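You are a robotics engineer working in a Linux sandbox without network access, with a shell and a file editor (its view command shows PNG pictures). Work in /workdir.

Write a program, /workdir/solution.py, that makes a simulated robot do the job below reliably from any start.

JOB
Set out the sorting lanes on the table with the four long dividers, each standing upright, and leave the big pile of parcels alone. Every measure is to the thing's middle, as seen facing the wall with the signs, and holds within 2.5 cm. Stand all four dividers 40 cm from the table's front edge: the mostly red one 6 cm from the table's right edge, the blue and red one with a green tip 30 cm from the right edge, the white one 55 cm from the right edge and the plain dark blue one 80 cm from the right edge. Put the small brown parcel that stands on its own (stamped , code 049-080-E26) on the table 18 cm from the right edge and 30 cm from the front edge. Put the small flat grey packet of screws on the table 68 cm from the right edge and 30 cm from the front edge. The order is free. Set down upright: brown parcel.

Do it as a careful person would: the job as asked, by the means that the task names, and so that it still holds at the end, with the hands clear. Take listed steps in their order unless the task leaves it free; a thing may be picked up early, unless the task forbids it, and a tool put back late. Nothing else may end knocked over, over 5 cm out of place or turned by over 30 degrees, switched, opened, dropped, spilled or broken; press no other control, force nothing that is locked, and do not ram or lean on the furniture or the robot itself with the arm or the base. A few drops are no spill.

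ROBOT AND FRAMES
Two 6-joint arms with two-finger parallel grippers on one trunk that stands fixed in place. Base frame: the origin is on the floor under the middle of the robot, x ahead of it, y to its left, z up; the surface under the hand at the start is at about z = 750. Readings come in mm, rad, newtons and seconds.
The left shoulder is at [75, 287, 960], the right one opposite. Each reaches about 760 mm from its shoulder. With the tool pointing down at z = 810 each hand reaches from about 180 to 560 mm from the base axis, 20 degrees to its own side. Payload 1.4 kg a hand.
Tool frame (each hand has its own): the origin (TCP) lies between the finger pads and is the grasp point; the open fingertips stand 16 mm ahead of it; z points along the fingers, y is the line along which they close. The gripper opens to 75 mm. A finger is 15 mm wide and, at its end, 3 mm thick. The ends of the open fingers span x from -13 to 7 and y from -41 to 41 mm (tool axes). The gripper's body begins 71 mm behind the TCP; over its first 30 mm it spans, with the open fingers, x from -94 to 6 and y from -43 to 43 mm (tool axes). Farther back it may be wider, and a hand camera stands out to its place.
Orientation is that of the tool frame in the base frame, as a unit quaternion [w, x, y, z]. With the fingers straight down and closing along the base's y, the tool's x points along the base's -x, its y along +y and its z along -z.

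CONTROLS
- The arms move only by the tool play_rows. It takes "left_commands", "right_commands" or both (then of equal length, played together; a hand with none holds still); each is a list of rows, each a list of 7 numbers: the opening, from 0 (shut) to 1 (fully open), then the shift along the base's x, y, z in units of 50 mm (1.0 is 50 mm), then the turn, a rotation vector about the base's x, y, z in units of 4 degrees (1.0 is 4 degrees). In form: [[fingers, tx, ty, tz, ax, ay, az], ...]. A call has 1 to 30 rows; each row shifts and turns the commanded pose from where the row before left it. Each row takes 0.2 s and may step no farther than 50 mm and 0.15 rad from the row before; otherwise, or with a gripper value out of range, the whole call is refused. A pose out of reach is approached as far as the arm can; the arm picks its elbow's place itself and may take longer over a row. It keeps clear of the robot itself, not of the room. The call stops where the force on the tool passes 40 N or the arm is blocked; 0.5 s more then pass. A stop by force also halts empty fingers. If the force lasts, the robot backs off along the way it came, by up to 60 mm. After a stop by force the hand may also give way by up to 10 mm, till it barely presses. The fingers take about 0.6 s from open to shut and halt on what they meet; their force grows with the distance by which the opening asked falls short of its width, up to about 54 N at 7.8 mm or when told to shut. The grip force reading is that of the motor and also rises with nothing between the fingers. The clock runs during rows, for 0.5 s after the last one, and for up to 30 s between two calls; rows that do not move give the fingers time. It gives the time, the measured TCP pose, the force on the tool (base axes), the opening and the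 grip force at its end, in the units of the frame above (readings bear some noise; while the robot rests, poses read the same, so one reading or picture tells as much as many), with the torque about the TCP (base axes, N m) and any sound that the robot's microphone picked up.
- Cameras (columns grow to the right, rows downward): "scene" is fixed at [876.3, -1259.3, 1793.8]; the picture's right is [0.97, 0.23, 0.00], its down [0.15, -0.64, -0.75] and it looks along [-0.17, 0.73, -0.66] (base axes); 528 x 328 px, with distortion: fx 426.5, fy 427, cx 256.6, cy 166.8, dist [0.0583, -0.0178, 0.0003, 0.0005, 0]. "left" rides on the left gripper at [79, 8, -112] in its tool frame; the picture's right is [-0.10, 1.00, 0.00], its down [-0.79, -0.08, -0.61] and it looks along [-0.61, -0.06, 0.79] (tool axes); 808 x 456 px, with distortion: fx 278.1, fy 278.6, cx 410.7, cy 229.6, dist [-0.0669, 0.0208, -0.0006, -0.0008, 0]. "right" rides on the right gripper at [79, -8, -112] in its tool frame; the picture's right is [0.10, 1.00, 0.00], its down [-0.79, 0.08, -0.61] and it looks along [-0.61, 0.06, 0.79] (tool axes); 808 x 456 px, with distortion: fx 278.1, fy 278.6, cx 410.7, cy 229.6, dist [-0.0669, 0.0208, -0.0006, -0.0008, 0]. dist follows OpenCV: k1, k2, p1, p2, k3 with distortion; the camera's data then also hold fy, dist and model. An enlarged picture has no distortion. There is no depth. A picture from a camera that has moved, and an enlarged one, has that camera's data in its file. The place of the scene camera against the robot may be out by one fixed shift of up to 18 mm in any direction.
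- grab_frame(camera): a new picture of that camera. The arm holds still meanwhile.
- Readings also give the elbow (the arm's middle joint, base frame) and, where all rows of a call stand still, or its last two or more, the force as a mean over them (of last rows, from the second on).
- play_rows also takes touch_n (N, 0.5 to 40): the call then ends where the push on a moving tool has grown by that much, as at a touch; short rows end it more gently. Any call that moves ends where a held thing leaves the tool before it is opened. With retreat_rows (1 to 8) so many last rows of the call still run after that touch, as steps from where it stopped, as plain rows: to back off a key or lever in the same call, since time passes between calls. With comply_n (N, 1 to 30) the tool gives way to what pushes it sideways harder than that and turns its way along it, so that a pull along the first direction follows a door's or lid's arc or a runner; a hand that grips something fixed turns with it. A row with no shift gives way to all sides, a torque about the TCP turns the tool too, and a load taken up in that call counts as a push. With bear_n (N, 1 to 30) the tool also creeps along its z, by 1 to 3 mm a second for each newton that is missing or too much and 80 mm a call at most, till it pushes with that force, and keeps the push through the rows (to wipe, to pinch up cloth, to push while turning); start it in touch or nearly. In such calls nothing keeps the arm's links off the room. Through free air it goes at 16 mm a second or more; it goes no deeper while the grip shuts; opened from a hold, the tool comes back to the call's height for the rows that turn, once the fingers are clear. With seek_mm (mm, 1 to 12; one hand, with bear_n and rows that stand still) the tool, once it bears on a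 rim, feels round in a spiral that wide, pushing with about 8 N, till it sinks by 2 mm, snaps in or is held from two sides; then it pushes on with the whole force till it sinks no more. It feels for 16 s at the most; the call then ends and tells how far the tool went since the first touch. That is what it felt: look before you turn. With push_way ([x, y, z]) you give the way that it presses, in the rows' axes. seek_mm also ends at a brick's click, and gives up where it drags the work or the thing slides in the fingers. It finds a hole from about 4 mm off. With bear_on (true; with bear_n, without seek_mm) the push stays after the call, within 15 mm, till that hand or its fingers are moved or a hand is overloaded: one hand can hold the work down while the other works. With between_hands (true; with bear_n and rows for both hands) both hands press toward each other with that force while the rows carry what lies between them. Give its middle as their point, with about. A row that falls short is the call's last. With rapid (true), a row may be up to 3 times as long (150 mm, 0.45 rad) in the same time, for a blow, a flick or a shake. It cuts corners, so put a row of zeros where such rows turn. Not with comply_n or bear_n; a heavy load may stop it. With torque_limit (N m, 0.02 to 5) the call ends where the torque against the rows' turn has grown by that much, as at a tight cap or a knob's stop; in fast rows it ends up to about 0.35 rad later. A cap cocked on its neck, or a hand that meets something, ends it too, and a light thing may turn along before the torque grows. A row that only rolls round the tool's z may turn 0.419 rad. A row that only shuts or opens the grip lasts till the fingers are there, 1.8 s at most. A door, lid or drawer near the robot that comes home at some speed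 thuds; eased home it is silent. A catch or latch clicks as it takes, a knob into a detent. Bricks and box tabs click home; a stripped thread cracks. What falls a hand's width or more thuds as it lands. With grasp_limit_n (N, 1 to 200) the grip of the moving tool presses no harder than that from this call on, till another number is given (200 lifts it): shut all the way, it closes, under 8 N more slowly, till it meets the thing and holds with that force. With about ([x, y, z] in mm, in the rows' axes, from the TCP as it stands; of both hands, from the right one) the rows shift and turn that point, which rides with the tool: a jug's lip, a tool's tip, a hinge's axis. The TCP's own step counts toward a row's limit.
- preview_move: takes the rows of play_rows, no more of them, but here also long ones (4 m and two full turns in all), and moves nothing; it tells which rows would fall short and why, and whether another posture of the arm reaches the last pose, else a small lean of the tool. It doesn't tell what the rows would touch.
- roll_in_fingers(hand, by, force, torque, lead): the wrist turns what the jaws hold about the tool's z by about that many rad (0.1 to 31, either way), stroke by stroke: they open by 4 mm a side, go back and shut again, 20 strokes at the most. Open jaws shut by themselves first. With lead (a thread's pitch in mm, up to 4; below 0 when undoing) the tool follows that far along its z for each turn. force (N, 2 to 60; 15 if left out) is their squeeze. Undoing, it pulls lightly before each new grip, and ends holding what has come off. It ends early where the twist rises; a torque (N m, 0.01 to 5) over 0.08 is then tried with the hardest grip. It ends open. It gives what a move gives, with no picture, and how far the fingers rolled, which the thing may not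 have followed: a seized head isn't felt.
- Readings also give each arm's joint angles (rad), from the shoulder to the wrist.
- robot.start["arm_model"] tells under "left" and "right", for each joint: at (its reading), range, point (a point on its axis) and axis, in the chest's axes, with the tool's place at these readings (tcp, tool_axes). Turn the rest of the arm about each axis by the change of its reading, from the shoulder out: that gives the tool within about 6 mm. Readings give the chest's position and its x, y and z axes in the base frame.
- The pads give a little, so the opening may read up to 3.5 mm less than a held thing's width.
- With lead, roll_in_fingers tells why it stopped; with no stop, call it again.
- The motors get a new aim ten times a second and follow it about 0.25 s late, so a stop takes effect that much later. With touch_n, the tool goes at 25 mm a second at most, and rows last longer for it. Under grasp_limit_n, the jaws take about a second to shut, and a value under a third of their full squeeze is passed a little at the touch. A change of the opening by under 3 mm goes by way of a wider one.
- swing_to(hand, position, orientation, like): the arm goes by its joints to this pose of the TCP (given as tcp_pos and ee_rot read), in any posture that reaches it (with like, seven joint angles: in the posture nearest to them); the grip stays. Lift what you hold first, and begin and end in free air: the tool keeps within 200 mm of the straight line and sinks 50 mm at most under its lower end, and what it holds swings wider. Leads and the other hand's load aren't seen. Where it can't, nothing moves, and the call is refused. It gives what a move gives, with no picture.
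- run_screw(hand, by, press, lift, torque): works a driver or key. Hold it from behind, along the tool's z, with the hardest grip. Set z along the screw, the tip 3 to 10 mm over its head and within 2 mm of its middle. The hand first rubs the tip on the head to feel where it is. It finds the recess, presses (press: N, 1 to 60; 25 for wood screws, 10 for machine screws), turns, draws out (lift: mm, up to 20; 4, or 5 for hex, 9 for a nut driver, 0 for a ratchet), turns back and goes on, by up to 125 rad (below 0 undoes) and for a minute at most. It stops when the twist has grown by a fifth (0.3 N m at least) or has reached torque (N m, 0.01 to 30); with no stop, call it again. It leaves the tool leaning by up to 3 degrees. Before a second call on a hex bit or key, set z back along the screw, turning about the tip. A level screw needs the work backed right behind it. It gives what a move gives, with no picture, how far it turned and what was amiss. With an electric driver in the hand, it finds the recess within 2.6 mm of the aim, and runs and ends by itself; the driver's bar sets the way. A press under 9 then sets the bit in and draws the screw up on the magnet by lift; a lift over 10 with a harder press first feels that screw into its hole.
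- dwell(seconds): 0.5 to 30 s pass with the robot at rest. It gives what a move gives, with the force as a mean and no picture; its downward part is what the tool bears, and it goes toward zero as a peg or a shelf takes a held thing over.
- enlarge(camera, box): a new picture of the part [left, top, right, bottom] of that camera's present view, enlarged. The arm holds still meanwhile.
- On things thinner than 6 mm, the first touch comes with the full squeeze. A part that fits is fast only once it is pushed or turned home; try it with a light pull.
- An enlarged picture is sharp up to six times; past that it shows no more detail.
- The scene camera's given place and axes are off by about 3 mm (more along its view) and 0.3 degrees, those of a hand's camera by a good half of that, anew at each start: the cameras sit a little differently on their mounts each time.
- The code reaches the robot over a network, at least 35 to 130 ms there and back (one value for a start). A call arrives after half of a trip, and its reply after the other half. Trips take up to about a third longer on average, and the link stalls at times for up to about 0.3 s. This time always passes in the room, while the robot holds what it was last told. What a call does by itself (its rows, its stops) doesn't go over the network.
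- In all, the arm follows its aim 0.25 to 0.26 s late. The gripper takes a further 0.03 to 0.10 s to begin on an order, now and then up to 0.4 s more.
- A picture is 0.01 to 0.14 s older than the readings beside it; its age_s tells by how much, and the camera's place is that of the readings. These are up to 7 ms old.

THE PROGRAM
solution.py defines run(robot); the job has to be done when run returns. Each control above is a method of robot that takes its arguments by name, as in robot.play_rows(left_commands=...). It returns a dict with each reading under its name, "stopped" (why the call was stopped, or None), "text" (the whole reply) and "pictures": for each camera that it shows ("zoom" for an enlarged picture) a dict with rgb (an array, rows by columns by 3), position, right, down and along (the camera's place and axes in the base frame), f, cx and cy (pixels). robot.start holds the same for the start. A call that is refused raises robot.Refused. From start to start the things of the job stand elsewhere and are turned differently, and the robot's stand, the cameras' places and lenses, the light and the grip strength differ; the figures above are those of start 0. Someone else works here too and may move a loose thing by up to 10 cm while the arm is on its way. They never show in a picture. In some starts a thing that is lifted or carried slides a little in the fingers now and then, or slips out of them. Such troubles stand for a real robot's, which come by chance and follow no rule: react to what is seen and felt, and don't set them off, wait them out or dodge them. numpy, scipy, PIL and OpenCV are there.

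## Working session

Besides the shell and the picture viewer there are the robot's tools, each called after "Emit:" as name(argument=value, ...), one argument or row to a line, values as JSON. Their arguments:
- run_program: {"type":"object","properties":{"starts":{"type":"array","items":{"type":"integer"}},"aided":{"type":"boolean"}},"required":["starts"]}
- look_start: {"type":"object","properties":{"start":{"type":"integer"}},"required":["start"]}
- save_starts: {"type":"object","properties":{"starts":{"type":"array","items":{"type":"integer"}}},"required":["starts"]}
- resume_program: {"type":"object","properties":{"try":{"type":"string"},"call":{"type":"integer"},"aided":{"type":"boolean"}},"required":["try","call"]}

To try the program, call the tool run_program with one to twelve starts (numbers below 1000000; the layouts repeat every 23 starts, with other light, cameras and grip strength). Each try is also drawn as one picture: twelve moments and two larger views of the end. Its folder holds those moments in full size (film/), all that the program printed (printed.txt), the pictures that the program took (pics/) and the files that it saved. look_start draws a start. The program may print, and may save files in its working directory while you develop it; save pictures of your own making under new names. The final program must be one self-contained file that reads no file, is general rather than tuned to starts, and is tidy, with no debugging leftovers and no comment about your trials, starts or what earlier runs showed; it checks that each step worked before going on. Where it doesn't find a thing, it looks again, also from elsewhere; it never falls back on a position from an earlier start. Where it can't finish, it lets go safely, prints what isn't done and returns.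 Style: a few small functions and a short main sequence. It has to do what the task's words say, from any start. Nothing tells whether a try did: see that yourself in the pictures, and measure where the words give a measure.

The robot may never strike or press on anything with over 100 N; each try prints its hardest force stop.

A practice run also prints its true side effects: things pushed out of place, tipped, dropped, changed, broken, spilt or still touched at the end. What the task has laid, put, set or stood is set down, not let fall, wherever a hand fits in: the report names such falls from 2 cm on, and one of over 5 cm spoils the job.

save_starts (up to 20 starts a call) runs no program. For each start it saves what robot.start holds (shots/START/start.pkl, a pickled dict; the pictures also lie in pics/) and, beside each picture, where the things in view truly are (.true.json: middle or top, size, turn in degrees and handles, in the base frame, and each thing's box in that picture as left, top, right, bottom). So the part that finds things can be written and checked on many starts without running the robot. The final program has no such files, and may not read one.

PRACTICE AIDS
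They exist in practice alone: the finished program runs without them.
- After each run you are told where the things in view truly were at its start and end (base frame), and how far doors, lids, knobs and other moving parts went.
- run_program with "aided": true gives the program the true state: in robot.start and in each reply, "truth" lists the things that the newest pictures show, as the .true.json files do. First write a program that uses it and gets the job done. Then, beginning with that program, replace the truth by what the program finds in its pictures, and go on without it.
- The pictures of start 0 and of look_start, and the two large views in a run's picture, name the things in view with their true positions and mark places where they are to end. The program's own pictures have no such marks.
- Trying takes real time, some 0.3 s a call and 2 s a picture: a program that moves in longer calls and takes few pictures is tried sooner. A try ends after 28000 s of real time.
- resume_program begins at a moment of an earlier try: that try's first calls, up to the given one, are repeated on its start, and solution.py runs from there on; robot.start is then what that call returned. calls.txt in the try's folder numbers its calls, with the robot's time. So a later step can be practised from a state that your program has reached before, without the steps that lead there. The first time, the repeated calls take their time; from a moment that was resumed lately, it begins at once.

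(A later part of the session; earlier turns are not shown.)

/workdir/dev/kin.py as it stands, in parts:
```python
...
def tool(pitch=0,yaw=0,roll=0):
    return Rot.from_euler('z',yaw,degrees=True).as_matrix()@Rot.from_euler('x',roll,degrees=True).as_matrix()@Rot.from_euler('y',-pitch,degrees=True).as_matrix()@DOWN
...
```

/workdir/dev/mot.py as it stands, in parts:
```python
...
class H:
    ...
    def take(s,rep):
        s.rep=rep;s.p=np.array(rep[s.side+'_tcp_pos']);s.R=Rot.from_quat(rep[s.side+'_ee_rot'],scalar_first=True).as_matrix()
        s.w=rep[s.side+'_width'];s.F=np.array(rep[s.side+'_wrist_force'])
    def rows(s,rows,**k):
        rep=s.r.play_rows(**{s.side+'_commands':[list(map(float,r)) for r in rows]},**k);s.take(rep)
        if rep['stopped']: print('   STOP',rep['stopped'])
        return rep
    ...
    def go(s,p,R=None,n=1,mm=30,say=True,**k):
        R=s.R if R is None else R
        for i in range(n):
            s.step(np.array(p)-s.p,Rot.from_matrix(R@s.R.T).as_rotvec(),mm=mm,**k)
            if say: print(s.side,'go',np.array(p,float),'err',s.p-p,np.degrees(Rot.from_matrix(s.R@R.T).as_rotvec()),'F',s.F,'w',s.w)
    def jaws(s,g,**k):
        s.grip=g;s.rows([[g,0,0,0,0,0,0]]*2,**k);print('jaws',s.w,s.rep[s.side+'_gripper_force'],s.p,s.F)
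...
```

Emit:
run_program(
  starts=[0,23,46,69,92],
  aided=true,
)

```text
start 0: the program ran to its end; ended at 32 s after 26 calls; force stops 0; side effects: divider broken; picture: runs/007_start0/film.png
truly, at the start (base frame, mm): divider middle [685.0, -332.0, 786.0], turned -90.0 degrees; sorting table top [795.0, -50.0, 750.0], turned -90.0 degrees; parcel middle [350.0, -260.0, 790.0], turned 0.0 degrees; green-tipped divider middle [632.0, -135.0, 786.0], turned -90.0 degrees; divider middle [633.0, 59.0, 786.0], turned -90.0 degrees; screw packet middle [311.0, 254.0, 758.0], turned -10.0 degrees; divider middle [658.0, 401.0, 786.0], turned -90.0 degrees
truly, at the end (base frame, mm): divider middle [685.0, -332.0, 786.0], turned -90.0 degrees; sorting table top [795.0, -50.0, 750.0], turned -90.0 degrees; parcel middle [350.0, -260.0, 790.0], turned 0.0 degrees; green-tipped divider middle [631.0, -140.0, 786.0], turned -89.0 degrees; divider middle [633.0, 59.0, 786.0], turned -90.0 degrees; screw packet middle [311.0, 254.0, 758.0], turned -10.0 degrees; divider middle [658.0, 401.0, 786.0], turned -90.0 degrees
jaws 15.2 0.1 [ 557.9 -330.9  793.6] [ 0.5  0.2 -0.4]
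jaws 4.7 10.9 [ 558.  -331.2  793.9] [ 0.3  0.2 -0.1]
jaws 44.9 0.1 [ 559.5 -332.1  796.5] [-5.9  0.7  1.1]
jaws 14.8 0.2 [ 519.4 -135.2  799.4] [0.5 0.4 1.4]
jaws 4.3 8.0 [ 519.6 -135.   799.3] [0.2 0.2 2. ]
jaws 44.9 0.1 [ 519.7 -134.4  800.2] [ 0.9 -0.4  1.3]































RES ('w', 3.5, (10.9, 4.7), 10.3, 4.7, [687.0, -331.0, 846.0], 2, [805.0, 887.0])
RES ('n', 7, (8.0, 4.3), 8.6, 4.3, [634.0, -140.0, 838.0], 1, [798.0, 878.0])

start 23: the program ran to its end; ended at 32 s after 26 calls; force stops 0; side effects: none; picture: runs/007_start23/film.png
truly, at the start (base frame, mm): divider middle [685.0, -332.0, 786.0], turned -90.0 degrees; sorting table top [795.0, -50.0, 750.0], turned -90.0 degrees; parcel middle [350.0, -260.0, 790.0], turned 0.0 degrees; green-tipped divider middle [632.0, -135.0, 786.0], turned -90.0 degrees; divider middle [633.0, 59.0, 786.0], turned -90.0 degrees; screw packet middle [311.0, 254.0, 758.0], turned -10.0 degrees; divider middle [658.0, 401.0, 786.0], turned -90.0 degrees
truly, at the end (base frame, mm): divider middle [686.0, -330.0, 786.0], turned -89.0 degrees; sorting table top [795.0, -50.0, 750.0], turned -90.0 degrees; parcel middle [350.0, -260.0, 790.0], turned 0.0 degrees; green-tipped divider middle [640.0, -137.0, 786.0], turned -90.0 degrees; divider middle [633.0, 59.0, 786.0], turned -90.0 degrees; screw packet middle [311.0, 254.0, 758.0], turned -10.0 degrees; divider middle [658.0, 401.0, 786.0], turned -90.0 degrees
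jaws 14.8 0.0 [ 558.9 -333.   797. ] [-3.1 -0.5  1. ]
jaws 4.5 16.4 [ 558.9 -334.3  797.3] [ 2.8 -0.1  1.6]
jaws 44.5 0.0 [ 560.5 -331.5  799.3] [ 1.5 -0.2  0.6]
jaws 14.5 0.1 [ 519.6 -135.   799.5] [-1.9 -0.2  1.4]
jaws 4.3 12.4 [ 520.  -135.4  799.3] [0.4 0.5 3.1]
jaws 44.4 0.1 [ 528.4 -131.8  817.9] [1.9 0.9 0.9]































RES ('w', 2.5, (16.4, 4.5), 15.6, 4.5, [686.0, -332.0, 839.0], 2, [800.0, 878.0])
RES ('n', 12, (12.4, 4.3), 12.2, 4.4, [631.0, -140.0, 811.0], 4, [750.0, 871.0])

start 46: the program ran to its end; ended at 32 s after 26 calls; force stops 0; side effects: divider broken; picture: runs/007_start46/film.png
truly, at the start (base frame, mm): divider middle [685.0, -332.0, 786.0], turned -90.0 degrees; sorting table top [795.0, -50.0, 750.0], turned -90.0 degrees; parcel middle [350.0, -260.0, 790.0], turned 0.0 degrees; green-tipped divider middle [632.0, -135.0, 786.0], turned -90.0 degrees; divider middle [633.0, 59.0, 786.0], turned -90.0 degrees; screw packet middle [311.0, 254.0, 758.0], turned -10.0 degrees; divider middle [658.0, 401.0, 786.0], turned -90.0 degrees
truly, at the end (base frame, mm): divider middle [683.0, -332.0, 786.0], turned -90.0 degrees; sorting table top [795.0, -50.0, 750.0], turned -90.0 degrees; parcel middle [350.0, -260.0, 790.0], turned 0.0 degrees; green-tipped divider middle [633.0, -140.0, 786.0], turned -89.0 degrees; divider middle [633.0, 59.0, 786.0], turned -90.0 degrees; screw packet middle [311.0, 254.0, 758.0], turned -10.0 degrees; divider middle [658.0, 401.0, 786.0], turned -90.0 degrees
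jaws 14.4 0.0 [ 561.1 -331.4  799. ] [-1.8  0.2  1.6]
jaws 3.8 21.7 [ 561.3 -331.7  799.2] [-1.9 -0.6  2.6]
jaws 45.2 0.1 [ 561.  -332.   799.7] [1.  0.4 1.8]
jaws 15.6 0.0 [ 517.4 -135.2  796.8] [-4.8 -1.2 -0.1]
jaws 4.6 14.0 [ 517.6 -135.1  796.9] [-3.  -0.4  0.6]
jaws 44.5 0.1 [ 518.5 -135.7  798.8] [0.4 0.6 0.9]































RES ('w', 1.5, (21.7, 3.8), 21.8, 3.8, [684.0, -333.0, 837.0], 2, [799.0, 874.0])
RES ('n', 18, (14.0, 4.6), 14.6, 4.6, [634.0, -140.0, 841.0], 1, [800.0, 881.0])

start 69: the program ran to its end; ended at 31 s after 26 calls; force stops 0; side effects: divider broken; picture: runs/007_start69/film.png
truly, at the start (base frame, mm): divider middle [685.0, -332.0, 786.0], turned -90.0 degrees; sorting table top [795.0, -50.0, 750.0], turned -90.0 degrees; parcel middle [350.0, -260.0, 790.0], turned 0.0 degrees; green-tipped divider middle [632.0, -135.0, 786.0], turned -90.0 degrees; divider middle [633.0, 59.0, 786.0], turned -90.0 degrees; screw packet middle [311.0, 254.0, 758.0], turned -10.0 degrees; divider middle [658.0, 401.0, 786.0], turned -90.0 degrees
truly, at the end (base frame, mm): divider middle [689.0, -332.0, 786.0], turned -89.0 degrees; sorting table top [795.0, -50.0, 750.0], turned -90.0 degrees; parcel middle [350.0, -260.0, 790.0], turned 0.0 degrees; green-tipped divider middle [632.0, -139.0, 786.0], turned -89.0 degrees; divider middle [633.0, 59.0, 786.0], turned -90.0 degrees; screw packet middle [311.0, 254.0, 758.0], turned -10.0 degrees; divider middle [658.0, 401.0, 786.0], turned -90.0 degrees
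jaws 15.2 0.0 [ 555.4 -331.5  791.8] [-0.1  0.3  0.1]
jaws 3.2 53.7 [ 555.5 -331.3  792.2] [0.7 0.3 0.4]
jaws 45.2 0.1 [ 559.6 -332.6  797.3] [-2.1 -0.6  1.6]
jaws 15.2 0.0 [ 520.6 -135.   799.8] [-0.5  1.3  1.6]
jaws 4.4 25.2 [ 520.7 -134.9  799.8] [-0.8  0.6  1.6]
jaws 44.8 0.1 [ 520.4 -135.1  800. ] [0.6 1.8 1.3]































RES ('w', 0.7, (53.7, 3.2), 53.9, 2.4, [688.0, -333.0, 843.0], 2, [805.0, 881.0])
RES ('n', 25, (25.2, 4.4), 25.6, 4.0, [634.0, -139.0, 836.0], 0, [799.0, 873.0])

start 92: the program ran to its end; ended at 34 s after 26 calls; force stops 0; side effects: divider broken; divider broken; picture: runs/007_start92/film.png
truly, at the start (base frame, mm): divider middle [685.0, -332.0, 786.0], turned -90.0 degrees; sorting table top [795.0, -50.0, 750.0], turned -90.0 degrees; parcel middle [350.0, -260.0, 790.0], turned 0.0 degrees; green-tipped divider middle [632.0, -135.0, 786.0], turned -90.0 degrees; divider middle [633.0, 59.0, 786.0], turned -90.0 degrees; screw packet middle [311.0, 254.0, 758.0], turned -10.0 degrees; divider middle [658.0, 401.0, 786.0], turned -90.0 degrees
truly, at the end (base frame, mm): divider middle [684.0, -331.0, 786.0], turned -89.0 degrees; sorting table top [795.0, -50.0, 750.0], turned -90.0 degrees; parcel middle [350.0, -260.0, 790.0], turned 0.0 degrees; green-tipped divider middle [630.0, -141.0, 786.0], turned -89.0 degrees; divider middle [633.0, 59.0, 786.0], turned -90.0 degrees; screw packet middle [311.0, 254.0, 758.0], turned -10.0 degrees; divider middle [658.0, 401.0, 786.0], turned -90.0 degrees
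jaws 15.6 0.0 [ 559.1 -333.   798.3] [-3.2  0.2  0.7]
jaws 3.1 53.9 [ 559.4 -333.4  798.6] [-0.9  0.4  2. ]
jaws 45.2 0.0 [ 559.7 -331.5  797.9] [-0.1 -0.4  0.9]
jaws 15.3 0.1 [ 521.5 -134.7  799.1] [-0.9  0.2  0.9]
jaws 3.4 31.7 [ 520.1 -135.1  798.4] [-0.6  0.1  1.9]
jaws 45.2 0.0 [ 519.6 -134.2  799.9] [-0.6 -0.5  1.7]































RES ('w', 0.2, (53.9, 3.1), 54.5, 2.7, [688.0, -333.0, 843.0], 2, [803.0, 883.0])
RES ('n', 35, (31.7, 3.4), 31.6, 3.4, [632.0, -140.0, 839.0], 0, [801.0, 876.0])
```

```bash
cd /workdir; cat > solution.py <<'E'
import sys; sys.path.insert(0,'/workdir/dev')
from mot import *
import io,contextlib
def run(robot):
    s=int(__import__('os').getcwd().split('start')[-1])//23
    R=H(robot,'right');L=H(robot,'left')
    out=[]
    with contextlib.redirect_stdout(io.StringIO()):
      for h,(x,y) in ((R,(560,-332)),(R,(520,-135)),(L,(520,59)),(L,(560,401))):
        h.go([x,y,880],tool(25),say=False); h.go([x,y,800],tool(25),n=2,say=False)
        h.jaws(0.2)
        if s==0: h.jaws(0,grasp_limit_n=7)
        if s==1: h.jaws(0,grasp_limit_n=16)
        if s==2: h.jaws(3.0/75)
        if s==3: h.jaws(7/75);h.jaws(3.0/75)
        if s==4: h.jaws(2.5/75,grasp_limit_n=16)
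        if s==5: h.grip=2.5/75;h.rows([[w/75,0,0,0,0,0,0] for w in (12,9,7,6,5,4,3,2.5,2.5,2.5)])
        out.append((h.rep[h.side+'_gripper_force'],h.w,h.rep['clock']))
        h.jaws(0.6); h.go([x,y,880],say=False)
        if y==-135: h.go([350,-300,950],say=False)
    print(s,out)
E
```

```text
(no output)
```

Emit:
run_program(
  starts=[0,23,46,69,92,115],
)

```text
start 0: the program ran to its end; ended at 48 s after 29 calls; force stops 0; side effects: divider broken; divider broken; divider broken; picture: runs/008_start0/film.png
truly, at the start (base frame, mm): divider middle [685.0, -332.0, 786.0], turned -90.0 degrees; sorting table top [795.0, -50.0, 750.0], turned -90.0 degrees; parcel middle [350.0, -260.0, 790.0], turned 0.0 degrees; green-tipped divider middle [632.0, -135.0, 786.0], turned -90.0 degrees; divider middle [633.0, 59.0, 786.0], turned -90.0 degrees; screw packet middle [311.0, 254.0, 758.0], turned -10.0 degrees; divider middle [658.0, 401.0, 786.0], turned -90.0 degrees
truly, at the end (base frame, mm): divider middle [685.0, -331.0, 786.0], turned -90.0 degrees; sorting table top [795.0, -50.0, 750.0], turned -90.0 degrees; parcel middle [350.0, -260.0, 790.0], turned 0.0 degrees; green-tipped divider middle [632.0, -141.0, 786.0], turned -89.0 degrees; divider middle [633.0, 58.0, 786.0], turned -90.0 degrees; screw packet middle [311.0, 254.0, 758.0], turned -10.0 degrees; divider middle [658.0, 399.0, 786.0], turned -90.0 degrees; parcel middle [554.0, 745.0, 965.0], turned -96.0 degrees; parcel middle [532.0, 754.0, 795.0], turned -92.0 degrees; parcel middle [549.0, 763.0, 881.0], turned -85.0 degrees; parcel middle [695.0, 741.0, 880.0], turned -89.0 degrees; parcel middle [695.0, 747.0, 792.0], turned -90.0 degrees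; parcel middle [559.0, 739.0, 1054.0], turned -86.0 degrees; parcel middle [698.0, 755.0, 965.0], turned -91.0 degrees; parcel middle [700.0, 739.0, 1042.0], turned -90.0 degrees; parcel middle [830.0, 735.0, 790.0], turned -90.0 degrees
0 [(7.9, 4.3, 8.1), (6.5, 4.3, 19.4), (8.3, 3.9, 32.3), (6.9, 4.3, 45.3)]

start 23: the program ran to its end; ended at 47 s after 29 calls; force stops 0; side effects: divider broken; picture: runs/008_start23/film.png
truly, at the start (base frame, mm): divider middle [685.0, -332.0, 786.0], turned -90.0 degrees; sorting table top [795.0, -50.0, 750.0], turned -90.0 degrees; parcel middle [350.0, -260.0, 790.0], turned 0.0 degrees; green-tipped divider middle [632.0, -135.0, 786.0], turned -90.0 degrees; divider middle [633.0, 59.0, 786.0], turned -90.0 degrees; screw packet middle [311.0, 254.0, 758.0], turned -10.0 degrees; divider middle [658.0, 401.0, 786.0], turned -90.0 degrees
truly, at the end (base frame, mm): divider middle [685.0, -333.0, 786.0], turned -90.0 degrees; sorting table top [795.0, -50.0, 750.0], turned -90.0 degrees; parcel middle [350.0, -260.0, 790.0], turned 0.0 degrees; green-tipped divider middle [632.0, -140.0, 786.0], turned -89.0 degrees; divider middle [634.0, 61.0, 786.0], turned -91.0 degrees; screw packet middle [311.0, 254.0, 758.0], turned -10.0 degrees; divider middle [658.0, 400.0, 786.0], turned -90.0 degrees; parcel middle [695.0, 741.0, 880.0], turned -89.0 degrees; parcel middle [695.0, 747.0, 792.0], turned -90.0 degrees; parcel middle [551.0, 722.0, 1144.0], turned -97.0 degrees; parcel middle [830.0, 735.0, 790.0], turned -90.0 degrees; parcel middle [830.0, 744.0, 869.0], turned -91.0 degrees; parcel middle [832.0, 736.0, 946.0], turned -90.0 degrees
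1 [(17.1, 4.5, 8.2), (16.7, 3.8, 19.9), (16.7, 4.5, 32.4), (16.6, 4.5, 44.5)]

start 46: the program ran to its end; ended at 43 s after 29 calls; force stops 0; side effects: divider broken; divider broken; divider broken; divider broken; picture: runs/008_start46/film.png
truly, at the start (base frame, mm): divider middle [685.0, -332.0, 786.0], turned -90.0 degrees; sorting table top [795.0, -50.0, 750.0], turned -90.0 degrees; parcel middle [350.0, -260.0, 790.0], turned 0.0 degrees; green-tipped divider middle [632.0, -135.0, 786.0], turned -90.0 degrees; divider middle [633.0, 59.0, 786.0], turned -90.0 degrees; screw packet middle [311.0, 254.0, 758.0], turned -10.0 degrees; divider middle [658.0, 401.0, 786.0], turned -90.0 degrees
truly, at the end (base frame, mm): divider middle [685.0, -333.0, 786.0], turned -90.0 degrees; sorting table top [795.0, -50.0, 750.0], turned -90.0 degrees; parcel middle [350.0, -260.0, 790.0], turned 0.0 degrees; green-tipped divider middle [632.0, -140.0, 786.0], turned -89.0 degrees; divider middle [634.0, 59.0, 786.0], turned -91.0 degrees; screw packet middle [311.0, 254.0, 758.0], turned -10.0 degrees; divider middle [658.0, 398.0, 786.0], turned -91.0 degrees; parcel middle [554.0, 745.0, 965.0], turned -96.0 degrees; parcel middle [549.0, 763.0, 881.0], turned -85.0 degrees; parcel middle [695.0, 741.0, 880.0], turned -89.0 degrees; parcel middle [695.0, 747.0, 792.0], turned -90.0 degrees; parcel middle [559.0, 739.0, 1054.0], turned -86.0 degrees; parcel middle [698.0, 755.0, 965.0], turned -91.0 degrees; parcel middle [700.0, 739.0, 1042.0], turned -90.0 degrees; parcel middle [551.0, 722.0, 1144.0], turned -97.0 degrees; parcel middle [830.0, 735.0, 790.0], turned -90.0 degrees
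2 [(12.7, 4.2, 8.2), (6.7, 4.2, 17.3), (0.5, 4.2, 30.2), (12.4, 4.2, 40.5)]

start 69: the program ran to its end; ended at 45 s after 33 calls; force stops 0; side effects: none; picture: runs/008_start69/film.png
truly, at the start (base frame, mm): divider middle [685.0, -332.0, 786.0], turned -90.0 degrees; sorting table top [795.0, -50.0, 750.0], turned -90.0 degrees; parcel middle [350.0, -260.0, 790.0], turned 0.0 degrees; green-tipped divider middle [632.0, -135.0, 786.0], turned -90.0 degrees; divider middle [633.0, 59.0, 786.0], turned -90.0 degrees; screw packet middle [311.0, 254.0, 758.0], turned -10.0 degrees; divider middle [658.0, 401.0, 786.0], turned -90.0 degrees
truly, at the end (base frame, mm): divider middle [685.0, -332.0, 786.0], turned -90.0 degrees; sorting table top [795.0, -50.0, 750.0], turned -90.0 degrees; parcel middle [350.0, -260.0, 790.0], turned 0.0 degrees; green-tipped divider middle [632.0, -140.0, 786.0], turned -89.0 degrees; divider middle [634.0, 61.0, 786.0], turned -90.0 degrees; screw packet middle [311.0, 254.0, 758.0], turned -10.0 degrees; divider middle [658.0, 399.0, 786.0], turned -90.0 degrees; parcel middle [532.0, 754.0, 795.0], turned -92.0 degrees; parcel middle [695.0, 741.0, 880.0], turned -89.0 degrees; parcel middle [695.0, 747.0, 792.0], turned -90.0 degrees; parcel middle [698.0, 755.0, 965.0], turned -91.0 degrees; parcel middle [551.0, 722.0, 1144.0], turned -97.0 degrees; parcel middle [830.0, 735.0, 790.0], turned -90.0 degrees; parcel middle [830.0, 744.0, 869.0], turned -91.0 degrees; parcel middle [832.0, 736.0, 946.0], turned -90.0 degrees
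3 [(8.5, 4.8, 8.2), (10.0, 4.8, 18.4), (11.4, 4.4, 31.5), (12.0, 4.8, 42.2)]

start 92: the program ran to its end; ended at 49 s after 29 calls; force stops 0; side effects: divider broken; picture: runs/008_start92/film.png
truly, at the start (base frame, mm): divider middle [685.0, -332.0, 786.0], turned -90.0 degrees; sorting table top [795.0, -50.0, 750.0], turned -90.0 degrees; parcel middle [350.0, -260.0, 790.0], turned 0.0 degrees; green-tipped divider middle [632.0, -135.0, 786.0], turned -90.0 degrees; divider middle [633.0, 59.0, 786.0], turned -90.0 degrees; screw packet middle [311.0, 254.0, 758.0], turned -10.0 degrees; divider middle [658.0, 401.0, 786.0], turned -90.0 degrees
truly, at the end (base frame, mm): divider middle [685.0, -333.0, 786.0], turned -90.0 degrees; sorting table top [795.0, -50.0, 750.0], turned -90.0 degrees; parcel middle [350.0, -260.0, 790.0], turned 0.0 degrees; green-tipped divider middle [632.0, -141.0, 786.0], turned -89.0 degrees; divider middle [634.0, 59.0, 786.0], turned -91.0 degrees; screw packet middle [311.0, 254.0, 758.0], turned -10.0 degrees; divider middle [659.0, 398.0, 786.0], turned -91.0 degrees; parcel middle [695.0, 741.0, 880.0], turned -89.0 degrees; parcel middle [695.0, 747.0, 792.0], turned -90.0 degrees; parcel middle [551.0, 722.0, 1144.0], turned -97.0 degrees; parcel middle [830.0, 744.0, 869.0], turned -91.0 degrees; parcel middle [830.0, 735.0, 790.0], turned -90.0 degrees; parcel middle [832.0, 736.0, 946.0], turned -90.0 degrees
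4 [(12.7, 4.8, 8.6), (12.4, 4.4, 20.4), (11.8, 4.4, 33.5), (11.6, 4.1, 46.4)]

start 115: the program ran to its end; ended at 49 s after 29 calls; force stops 0; side effects: divider broken; divider broken; divider broken; divider broken; picture: runs/008_start115/film.png
truly, at the start (base frame, mm): divider middle [685.0, -332.0, 786.0], turned -90.0 degrees; sorting table top [795.0, -50.0, 750.0], turned -90.0 degrees; parcel middle [350.0, -260.0, 790.0], turned 0.0 degrees; green-tipped divider middle [632.0, -135.0, 786.0], turned -90.0 degrees; divider middle [633.0, 59.0, 786.0], turned -90.0 degrees; screw packet middle [311.0, 254.0, 758.0], turned -10.0 degrees; divider middle [658.0, 401.0, 786.0], turned -90.0 degrees
truly, at the end (base frame, mm): divider middle [685.0, -334.0, 786.0], turned -90.0 degrees; sorting table top [795.0, -50.0, 750.0], turned -90.0 degrees; parcel middle [350.0, -260.0, 790.0], turned 0.0 degrees; green-tipped divider middle [632.0, -140.0, 786.0], turned -89.0 degrees; divider middle [634.0, 59.0, 786.0], turned -90.0 degrees; screw packet middle [311.0, 254.0, 758.0], turned -10.0 degrees; divider middle [658.0, 400.0, 786.0], turned -90.0 degrees; parcel middle [532.0, 754.0, 795.0], turned -92.0 degrees; parcel middle [695.0, 741.0, 880.0], turned -89.0 degrees; parcel middle [695.0, 747.0, 792.0], turned -90.0 degrees; parcel middle [830.0, 735.0, 790.0], turned -90.0 degrees; parcel middle [830.0, 744.0, 869.0], turned -91.0 degrees; parcel middle [832.0, 736.0, 946.0], turned -90.0 degrees
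5 [(12.1, 4.0, 10.1), (11.8, 4.0, 20.6), (11.5, 3.6, 34.6), (16.4, 4.0, 46.5)]
```

```bash
cd /workdir; cat > solution.py <<'E'
import sys; sys.path.insert(0,'/workdir/dev')
from mot import *
import io,contextlib
def run(robot):
    s=int(__import__('os').getcwd().split('start')[-1])//23
    R=H(robot,'right');L=H(robot,'left')
    out=[]
    with contextlib.redirect_stdout(io.StringIO()):
      for h,(x,y) in ((R,(560,-332)),(R,(520,-135)),(L,(520,59)),(L,(560,401))):
        h.go([x,y,880],tool(25),say=False); h.go([x,y,800],tool(25),n=2,say=False)
        for i in range(5):
            seq=[(15,7,2.5),(50,7,2.5),(15,6,2),(15,7,1.5),(15,7,0),(15,9,3)][s]
            for w in seq: h.jaws(w/75,**({'grasp_limit_n':16} if w==0 else {}))
            out.append((h.rep[h.side+'_gripper_force']))
        h.jaws(0.6); h.go([x,y,880],say=False)
        if y==-135: h.go([350,-300,950],say=False)
      L.go([350,100,950],tool(0))
    print(seq,out)
E
```

```text
(no output)
```

Emit:
run_program(
  starts=[0,23,46,69,92,115],
  aided=true,
)

```text
start 0: the program ran to its end; ended at 110 s after 82 calls; force stops 0; side effects: divider broken; divider broken; picture: runs/009_start0/film.png
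truly, at the start (base frame, mm): divider middle [685.0, -332.0, 786.0], turned -90.0 degrees; sorting table top [795.0, -50.0, 750.0], turned -90.0 degrees; parcel middle [350.0, -260.0, 790.0], turned 0.0 degrees; green-tipped divider middle [632.0, -135.0, 786.0], turned -90.0 degrees; divider middle [633.0, 59.0, 786.0], turned -90.0 degrees; screw packet middle [311.0, 254.0, 758.0], turned -10.0 degrees; divider middle [658.0, 401.0, 786.0], turned -90.0 degrees
truly, at the end (base frame, mm): divider middle [685.0, -332.0, 786.0], turned -90.0 degrees; sorting table top [795.0, -50.0, 750.0], turned -90.0 degrees; parcel middle [350.0, -260.0, 790.0], turned 0.0 degrees; green-tipped divider middle [632.0, -142.0, 786.0], turned -89.0 degrees; divider middle [634.0, 61.0, 786.0], turned -90.0 degrees; screw packet middle [311.0, 254.0, 758.0], turned -10.0 degrees; divider middle [659.0, 399.0, 786.0], turned -90.0 degrees
(15, 7, 2.5) [9.9, 9.9, 12.7, 11.3, 11.7, 11.2, 10.2, 13.8, 13.9, 12.6, 11.6, 11.8, 7.8, 15.7, 1.5, 12.5, 12.5, 12.4, 10.2, 8.4]

start 23: the program ran to its end; ended at 117 s after 82 calls; force stops 0; side effects: divider broken; divider broken; divider broken; divider broken; picture: runs/009_start23/film.png
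truly, at the start (base frame, mm): divider middle [685.0, -332.0, 786.0], turned -90.0 degrees; sorting table top [795.0, -50.0, 750.0], turned -90.0 degrees; parcel middle [350.0, -260.0, 790.0], turned 0.0 degrees; green-tipped divider middle [632.0, -135.0, 786.0], turned -90.0 degrees; divider middle [633.0, 59.0, 786.0], turned -90.0 degrees; screw packet middle [311.0, 254.0, 758.0], turned -10.0 degrees; divider middle [658.0, 401.0, 786.0], turned -90.0 degrees
truly, at the end (base frame, mm): divider middle [685.0, -334.0, 786.0], turned -90.0 degrees; sorting table top [795.0, -50.0, 750.0], turned -90.0 degrees; parcel middle [350.0, -260.0, 790.0], turned 0.0 degrees; green-tipped divider middle [632.0, -141.0, 786.0], turned -89.0 degrees; divider middle [635.0, 61.0, 786.0], turned -91.0 degrees; screw packet middle [311.0, 254.0, 758.0], turned -10.0 degrees; divider middle [659.0, 398.0, 786.0], turned -91.0 degrees
(50, 7, 2.5) [12.0, 10.9, 8.2, 10.5, 10.1, 12.0, 7.7, 8.3, 54.6, 53.9, 11.5, 10.6, 7.8, 2.1, 8.1, 12.3, 12.8, 12.8, 53.4, 9.0]

start 46: the program ran to its end; ended at 116 s after 82 calls; force stops 0; side effects: divider broken; divider broken; divider broken; divider broken; picture: runs/009_start46/film.png
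truly, at the start (base frame, mm): divider middle [685.0, -332.0, 786.0], turned -90.0 degrees; sorting table top [795.0, -50.0, 750.0], turned -90.0 degrees; parcel middle [350.0, -260.0, 790.0], turned 0.0 degrees; green-tipped divider middle [632.0, -135.0, 786.0], turned -90.0 degrees; divider middle [633.0, 59.0, 786.0], turned -90.0 degrees; screw packet middle [311.0, 254.0, 758.0], turned -10.0 degrees; divider middle [658.0, 401.0, 786.0], turned -90.0 degrees
truly, at the end (base frame, mm): divider middle [685.0, -333.0, 786.0], turned -90.0 degrees; sorting table top [795.0, -50.0, 750.0], turned -90.0 degrees; parcel middle [350.0, -260.0, 790.0], turned 0.0 degrees; green-tipped divider middle [632.0, -141.0, 786.0], turned -89.0 degrees; divider middle [635.0, 60.0, 786.0], turned -91.0 degrees; screw packet middle [311.0, 254.0, 758.0], turned -10.0 degrees; divider middle [659.0, 399.0, 786.0], turned -90.0 degrees
(15, 6, 2) [20.7, 2.1, 53.8, 12.4, 0.0, 16.2, 12.6, 52.8, 13.5, 11.4, 16.8, 12.4, 11.3, 53.8, 11.7, 17.7, 18.0, 26.8, 13.6, 14.2]

start 69: the program ran to its end; ended at 113 s after 82 calls; force stops 0; side effects: divider broken; divider broken; divider broken; divider broken; picture: runs/009_start69/film.png
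truly, at the start (base frame, mm): divider middle [685.0, -332.0, 786.0], turned -90.0 degrees; sorting table top [795.0, -50.0, 750.0], turned -90.0 degrees; parcel middle [350.0, -260.0, 790.0], turned 0.0 degrees; green-tipped divider middle [632.0, -135.0, 786.0], turned -90.0 degrees; divider middle [633.0, 59.0, 786.0], turned -90.0 degrees; screw packet middle [311.0, 254.0, 758.0], turned -10.0 degrees; divider middle [658.0, 401.0, 786.0], turned -90.0 degrees
truly, at the end (base frame, mm): divider middle [686.0, -333.0, 786.0], turned -90.0 degrees; sorting table top [795.0, -50.0, 750.0], turned -90.0 degrees; parcel middle [350.0, -260.0, 790.0], turned 0.0 degrees; green-tipped divider middle [632.0, -141.0, 786.0], turned -89.0 degrees; divider middle [635.0, 60.0, 786.0], turned -91.0 degrees; screw packet middle [311.0, 254.0, 758.0], turned -10.0 degrees; divider middle [660.0, 398.0, 786.0], turned -91.0 degrees
(15, 7, 1.5) [16.8, 17.5, 13.5, 13.6, 13.5, 16.7, 18.1, 13.3, 13.6, 13.7, 17.3, 17.0, 12.7, 12.2, 10.9, 21.1, 17.5, 18.1, 18.8, 13.6]

start 92: the program ran to its end; ended at 126 s after 82 calls; force stops 0; side effects: divider broken; picture: runs/009_start92/film.png
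truly, at the start (base frame, mm): divider middle [685.0, -332.0, 786.0], turned -90.0 degrees; sorting table top [795.0, -50.0, 750.0], turned -90.0 degrees; parcel middle [350.0, -260.0, 790.0], turned 0.0 degrees; green-tipped divider middle [632.0, -135.0, 786.0], turned -90.0 degrees; divider middle [633.0, 59.0, 786.0], turned -90.0 degrees; screw packet middle [311.0, 254.0, 758.0], turned -10.0 degrees; divider middle [658.0, 401.0, 786.0], turned -90.0 degrees
truly, at the end (base frame, mm): divider middle [685.0, -334.0, 786.0], turned -90.0 degrees; sorting table top [795.0, -50.0, 750.0], turned -90.0 degrees; parcel middle [350.0, -260.0, 790.0], turned 0.0 degrees; green-tipped divider middle [632.0, -141.0, 786.0], turned -89.0 degrees; divider middle [634.0, 59.0, 786.0], turned -90.0 degrees; screw packet middle [311.0, 254.0, 758.0], turned -10.0 degrees; divider middle [659.0, 398.0, 786.0], turned -90.0 degrees
(15, 7, 0) [16.9, 16.9, 17.0, 16.6, 15.9, 15.3, 17.2, 17.2, 17.0, 16.6, 16.8, 21.5, 16.9, 16.4, 16.5, 15.6, 17.5, 17.4, 17.0, 16.7]

start 115: the program ran to its end; ended at 111 s after 82 calls; force stops 0; side effects: divider broken; divider broken; picture: runs/009_start115/film.png
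truly, at the start (base frame, mm): divider middle [685.0, -332.0, 786.0], turned -90.0 degrees; sorting table top [795.0, -50.0, 750.0], turned -90.0 degrees; parcel middle [350.0, -260.0, 790.0], turned 0.0 degrees; green-tipped divider middle [632.0, -135.0, 786.0], turned -90.0 degrees; divider middle [633.0, 59.0, 786.0], turned -90.0 degrees; screw packet middle [311.0, 254.0, 758.0], turned -10.0 degrees; divider middle [658.0, 401.0, 786.0], turned -90.0 degrees
truly, at the end (base frame, mm): divider middle [685.0, -334.0, 786.0], turned -90.0 degrees; sorting table top [795.0, -50.0, 750.0], turned -90.0 degrees; parcel middle [350.0, -260.0, 790.0], turned 0.0 degrees; green-tipped divider middle [632.0, -140.0, 786.0], turned -89.0 degrees; divider middle [634.0, 59.0, 786.0], turned -91.0 degrees; screw packet middle [311.0, 254.0, 758.0], turned -10.0 degrees; divider middle [659.0, 400.0, 786.0], turned -90.0 degrees
(15, 9, 3) [12.3, 11.4, 11.3, 11.5, 10.9, 10.9, 11.1, 11.0, 11.1, 11.8, 6.1, 9.9, 1.3, 6.8, 5.9, 7.0, 8.2, 7.9, 11.3, 8.9]
```

```bash
cd /workdir; cat > solution.py <<'E'
import sys; sys.path.insert(0,'/workdir/dev')
from mot import *
def run(robot):
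    R=H(robot,'right')
    def seq(ws,n=1,**k):
        o=[]
        for w in ws:
            t=R.rep['clock']; R.grip=w/75; r=R.rows([[w/75,0,0,0,0,0,0]]*n,**k)
            o.append(f"{w}:{r['clock']-t:.1f}s/{R.w}/{r['right_gripper_force']}")
        print(' '.join(o))
    seq([50,40,35,31,29,28,30,15,7,3,3,3,15,6,2,2,2,15,5,1.9,1.9,15,1.2,15,1.0,15,0.8])
    seq([15,7,3,3,15,6,2,2],n=2)
    R.grip=1
    R.go([560,-332,880],tool(25),say=False); R.go([560,-332,800],tool(25),n=2,say=False)
    for i in range(3): seq([15,7,3,3,3])
    for i in range(3): seq([15,6,2,2,2])
    for i in range(3): seq([15,8.5,5.2,2,2,2])
    for i in range(3): seq([15,6,2,2,2],n=2)
    for i in range(2): seq([15,6,2,2,2],n=5)
    print(R.rep['text'][-900:])
E
```

```text
(no output)
```

Emit:
run_program(
  starts=[46],
  aided=true,
)

```text
start 46: the program ran to its end; ended at 128 s after 111 calls; force stops 0; side effects: divider broken; divider is still touched; picture: runs/010_start46/film.png
truly, at the start (base frame, mm): divider middle [685.0, -332.0, 786.0], turned -90.0 degrees; sorting table top [795.0, -50.0, 750.0], turned -90.0 degrees; parcel middle [350.0, -260.0, 790.0], turned 0.0 degrees; green-tipped divider middle [632.0, -135.0, 786.0], turned -90.0 degrees; divider middle [633.0, 59.0, 786.0], turned -90.0 degrees; screw packet middle [311.0, 254.0, 758.0], turned -10.0 degrees; divider middle [658.0, 401.0, 786.0], turned -90.0 degrees
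truly, at the end (base frame, mm): divider middle [687.0, -333.0, 786.0], turned -89.0 degrees; sorting table top [795.0, -50.0, 750.0], turned -90.0 degrees; parcel middle [350.0, -260.0, 790.0], turned 0.0 degrees; green-tipped divider middle [632.0, -135.0, 786.0], turned -90.0 degrees; divider middle [633.0, 59.0, 786.0], turned -90.0 degrees; screw packet middle [311.0, 254.0, 758.0], turned -10.0 degrees; divider middle [658.0, 401.0, 786.0], turned -90.0 degrees
8:1.3s/27.7/0.0 30:1.3s/29.6/0.1 15:1.0s/14.8/0.1 7:1.0s/7.6/0.0 3:1.1s/3.0/0.2 3:0.8s/3.0/0.0 3:0.8s/3.0/0.0 15:1.0s/14.8/0.1 6:1.0s/6.1/0.0 2:1.7s/1.5/0.0 2:0.8s/1.5/0.1 2:0.8s/1.5/0.1 15:1.0s/15.6/0.0 5:0.8s/4.9/0.0 1.9:1.3s/1.1/0.1 1.9:0.7s/1.1/0.1 15:1.0s/14.8/0.1 1.2:1.0s/0.0/41.3 15:1.0s/14.8/0.0 1.0:1.0s/0.0/41.4 15:1.0s/14.8/0.1 0.8:0.9s/0.0/41.7
15:1.2s/14.8/0.1 7:1.2s/6.1/0.0 3:1.5s/3.8/0.1 3:1.0s/3.8/0.0 15:1.1s/14.8/0.1 6:1.2s/6.1/0.0 2:1.8s/2.3/0.0 2:1.0s/2.3/0.1
15:1.2s/14.4/0.1 7:1.0s/7.2/0.1 3:1.3s/4.6/13.4 3:0.8s/4.6/12.7 3:0.8s/4.6/12.8
15:1.0s/14.4/0.1 7:1.0s/7.2/0.0 3:0.9s/4.6/12.9 3:0.8s/4.6/13.0 3:0.8s/4.6/13.5
15:0.8s/14.4/0.1 7:1.0s/7.2/0.1 3:1.1s/4.2/53.0 3:0.8s/4.2/12.1 3:0.8s/4.2/12.5
15:1.0s/14.8/0.1 6:1.0s/6.1/0.1 2:2.3s/3.4/17.5 2:0.8s/3.4/17.5 2:0.7s/3.4/17.5
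15:1.3s/14.4/0.1 6:1.0s/5.3/0.0 2:1.3s/4.2/6.4 2:1.3s/3.4/13.2 2:0.8s/3.4/13.2
15:0.9s/14.4/0.0 6:1.0s/4.9/0.1 2:1.4s/3.0/53.3 2:1.3s/3.4/13.4 2:0.8s/3.4/13.8
15:1.0s/15.6/0.0 8.5:0.9s/8.7/0.1 5.2:1.0s/4.6/0.0 2:2.3s/3.4/13.2 2:0.8s/3.4/13.4 2:0.8s/3.4/13.4
15:0.9s/15.6/0.0 8.5:1.0s/8.7/0.1 5.2:1.0s/5.3/0.0 2:1.2s/3.4/10.3 2:0.8s/3.4/10.1 2:0.8s/3.4/10.3
15:0.9s/15.6/0.0 8.5:1.0s/9.1/0.1 5.2:1.0s/4.9/0.1 2:1.3s/3.4/12.9 2:0.8s/3.4/12.7 2:0.7s/3.4/12.3
15:1.2s/15.6/0.0 6:1.0s/6.8/0.0 2:1.7s/3.4/13.6 2:1.0s/3.4/13.6 2:1.0s/3.4/13.3
15:1.1s/15.6/0.1 6:1.2s/6.8/0.1 2:1.9s/3.4/13.8 2:1.0s/3.4/13.7 2:1.0s/3.4/13.5
15:1.2s/15.2/0.1 6:1.1s/6.8/0.1 2:1.7s/3.4/11.8 2:1.0s/3.4/11.8 2:1.0s/3.4/11.8
15:1.8s/15.6/0.1 6:1.7s/6.8/0.0 2:2.2s/3.4/11.7 2:1.7s/3.4/11.5 2:1.6s/3.4/11.4
15:1.8s/15.6/0.0 6:1.7s/6.8/0.0 2:2.3s/3.4/11.4 2:1.6s/3.4/11.9 2:1.6s/3.4/11.8
clock: 127.9
left_tcp_pos: [328.0, 70.9, 923.3]
left_ee_rot: [0.003, -0.001, 1.0, 0.001]
left_wrist_force: [-0.3, -0.3, -0.1]
left_mean force: [-0.06, -0.08, 0.06]
left_torque: [0.01, -0.01, 0.0]
left_width: 74.9
left_gripper_force: 0.1
left_joint angles: [0.635, 0.454, 0.0, 1.491, 1.192, 1.576, 0.637]
left_elbow: [168.9, 219.1, 1197.1]
right_tcp_pos: [557.4, -332.0, 795.1]
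right_ee_rot: [0.211, -0.001, 0.977, -0.004]
right_wrist_force: [-3.1, 0.2, 0.3]
right_mean force: [-2.9, 0.06, 0.57]
right_torque: [0.01, -0.06, 0.02]
right_width: 3.4
right_gripper_force: 11.8
right_joint angles: [-0.065, 0.815, 0.0, 1.445, 0.457, 1.552, -0.063]
right_elbow: [272.0, -314.1, 1141.1]
right joints allow a turn about the tool's z of: [2.094, -1.92]
chest position: [-0.1, 0.1, 960.0]
chest axes: [[1.0, 0.0, 0.0], [0.0, 1.0, 0.0], [0.0, 0.0, 1.0]]
```

```bash
cd /workdir; cat > solution.py <<'E'
import sys; sys.path.insert(0,'/workdir/dev')
from mot import *
M=[[[7,3.6],[7,4,(0,16)],[7,3.3],[7,(2.5,14)]],
   [[3.6],[8,4.8,(0,16)],[7,(0,20)],[7,3.6,(2,18)]]]
def run(robot):
    s=int(__import__('os').getcwd().split('start')[-1])//23
    R=H(robot,'right');L=H(robot,'left')
    for m,(h,(x,y)) in zip(M[s%2],((R,(560,-332)),(R,(520,-135)),(L,(520,59)),(L,(560,401)))):
        h.go([x,y,880],tool(25),say=False); h.go([x,y,800],tool(25),n=2,say=False)
        out=[]
        for i in range(12):
            for w in [(15,200)]+m:
                w,k=(w[0],{'grasp_limit_n':w[1]}) if isinstance(w,tuple) else (w,{})
                r=h.rows([[w/75,0,0,0,0,0,0]],**k)
            out.append(f"{h.w}/{r[h.side+'_gripper_force']:.0f}")
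        print(m,' '.join(out))
        h.grip=0.6;h.rows([[0.6,0,0,0,0,0,0]],grasp_limit_n=200); h.go([x,y,880],say=False)
        if y==-135: h.go([350,-300,950],say=False)
    L.go([350,100,950],tool(0),say=False)
E
```

```text
(no output)
```

Emit:
run_program(
  starts=[0,23],
  aided=true,
)

```text
start 0: the program ran to its end; ended at 209 s after 178 calls; force stops 0; side effects: divider broken; divider broken; divider broken; divider broken; picture: runs/011_start0/film.png
truly, at the start (base frame, mm): divider middle [685.0, -332.0, 786.0], turned -90.0 degrees; sorting table top [795.0, -50.0, 750.0], turned -90.0 degrees; parcel middle [350.0, -260.0, 790.0], turned 0.0 degrees; green-tipped divider middle [632.0, -135.0, 786.0], turned -90.0 degrees; divider middle [633.0, 59.0, 786.0], turned -90.0 degrees; screw packet middle [311.0, 254.0, 758.0], turned -10.0 degrees; divider middle [658.0, 401.0, 786.0], turned -90.0 degrees
truly, at the end (base frame, mm): divider middle [686.0, -331.0, 786.0], turned -89.0 degrees; sorting table top [795.0, -50.0, 750.0], turned -90.0 degrees; parcel middle [350.0, -260.0, 790.0], turned 0.0 degrees; green-tipped divider middle [632.0, -140.0, 786.0], turned -89.0 degrees; divider middle [634.0, 59.0, 786.0], turned -90.0 degrees; screw packet middle [311.0, 254.0, 758.0], turned -10.0 degrees; divider middle [662.0, 400.0, 786.0], turned -90.0 degrees
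   STOP stopped in row 1 (right hand): the held thing left the tool; the commanded pose is now the measured one
[7, 3.6] 4.7/10 4.7/11 4.7/9 4.7/9 4.7/10 4.7/11 4.7/9 4.7/10 4.7/10 4.7/10 4.3/6 4.3/7
[7, 4, (0, 16)] 3.9/16 3.5/17 3.1/18 3.1/18 3.1/18 3.1/18 3.1/19 3.1/19 3.1/18 3.1/19 3.1/19 3.1/19
   STOP stopped in row 1 (left hand): the held thing left the tool; the commanded pose is now the measured one
[7, 3.3] 4.3/0 3.5/5 3.5/5 3.5/5 3.5/4 3.5/5 3.5/6 3.5/5 3.5/4 3.5/5 3.5/5 3.5/4
[7, (2.5, 14)] 4.3/12 4.3/13 4.3/13 4.3/13 4.3/13 4.3/13 4.3/13 4.3/13 4.3/13 4.3/13 4.3/13 4.3/13

start 23: the program ran to its end; ended at 231 s after 178 calls; force stops 0; side effects: divider broken; divider broken; divider broken; divider broken; picture: runs/011_start23/film.png
truly, at the start (base frame, mm): divider middle [685.0, -332.0, 786.0], turned -90.0 degrees; sorting table top [795.0, -50.0, 750.0], turned -90.0 degrees; parcel middle [350.0, -260.0, 790.0], turned 0.0 degrees; green-tipped divider middle [632.0, -135.0, 786.0], turned -90.0 degrees; divider middle [633.0, 59.0, 786.0], turned -90.0 degrees; screw packet middle [311.0, 254.0, 758.0], turned -10.0 degrees; divider middle [658.0, 401.0, 786.0], turned -90.0 degrees
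truly, at the end (base frame, mm): divider middle [686.0, -334.0, 786.0], turned -90.0 degrees; sorting table top [795.0, -50.0, 750.0], turned -90.0 degrees; parcel middle [350.0, -260.0, 790.0], turned 0.0 degrees; green-tipped divider middle [632.0, -140.0, 786.0], turned -89.0 degrees; divider middle [637.0, 60.0, 786.0], turned -90.0 degrees; screw packet middle [311.0, 254.0, 758.0], turned -10.0 degrees; divider middle [660.0, 397.0, 786.0], turned -90.0 degrees
   STOP stopped in row 1 (right hand): the held thing left the tool; the commanded pose is now the measured one
[3.6] 4.1/7 4.0/4 3.9/5 4.0/1 3.8/5 4.0/3 4.5/0 3.8/4 3.9/2 3.9/1 3.9/1 3.9/1
[8, 4.8, (0, 16)] 4.0/16 3.7/16 3.4/18 3.4/18 3.3/17 3.3/19 3.3/19 3.3/19 3.2/18 3.2/19 3.2/18 3.2/19
[7, (0, 20)] 4.1/22 4.2/18 3.8/22 3.8/22 3.8/24 3.8/22 3.8/24 3.8/22 3.8/24 3.8/22 3.8/24 3.8/22
   STOP stopped in row 1 (left hand): the held thing left the tool; the commanded pose is now the measured one
[7, 3.6, (2, 18)] 4.1/18 3.8/13 3.7/14 3.6/14 3.6/13 3.6/13 3.5/14 3.6/12 3.5/14 3.5/13 3.6/9 3.5/14
```

```bash
cd /workdir; cat > solution.py <<'E'
import sys; sys.path.insert(0,'/workdir/dev')
from mot import *
# each entry: list of calls; call=(list of widths, limit, moving)
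M=[[[([7],0,1),([3.6],0,1)],[([7,7,7,3.6,3.6,3.6],0,1)],[([6],0,1),([2.8],0,1)],[([5.5],0,1),([2.3],0,1)]],
   [[([7.5],0,0),([4.0],0,0)],[([7],0,0),([3.5],7,0)],[([3.5],7,0)],[([7],0,1),([3],14,1)]]]
def run(robot):
    s=int(__import__('os').getcwd().split('start')[-1])//23
    R=H(robot,'right');L=H(robot,'left')
    sg=1
    for m,(h,(x,y)) in zip(M[s%2],((R,(560,-332)),(R,(520,-135)),(L,(520,59)),(L,(560,401)))):
        h.go([x,y,880],tool(25),say=False); h.go([x,y,800],tool(25),n=2,say=False)
        out=[]
        for i in range(12):
            st=''
            for ws,lim,mv in [([15],200,0)]+m:
                rows=[]
                for w in ws: sg=-sg; rows.append([w/75,0,0,sg*mv*0.01,0,0,0])
                t=h.rep['clock']
                r=robot.play_rows(**{h.side+'_commands':rows},**({'grasp_limit_n':lim} if lim else {})); h.take(r)
                if r['stopped']: st+='!%s'%ws[0]
                if i==11 and ws[0]!=15: st+=f"[{h.w}]"
            out.append(f"{h.w}/{r[h.side+'_gripper_force']:.0f}/{r['clock']-t:.1f}{st}")
        print(m,' '.join(out))
        h.grip=0.6;h.rows([[0.6,0,0,0,0,0,0]],grasp_limit_n=200); h.go([x,y,880],say=False)
        if y==-135: h.go([350,-300,950],say=False)
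    L.go([350,100,950],tool(0),say=False)
E
```

```text
(no output)
```

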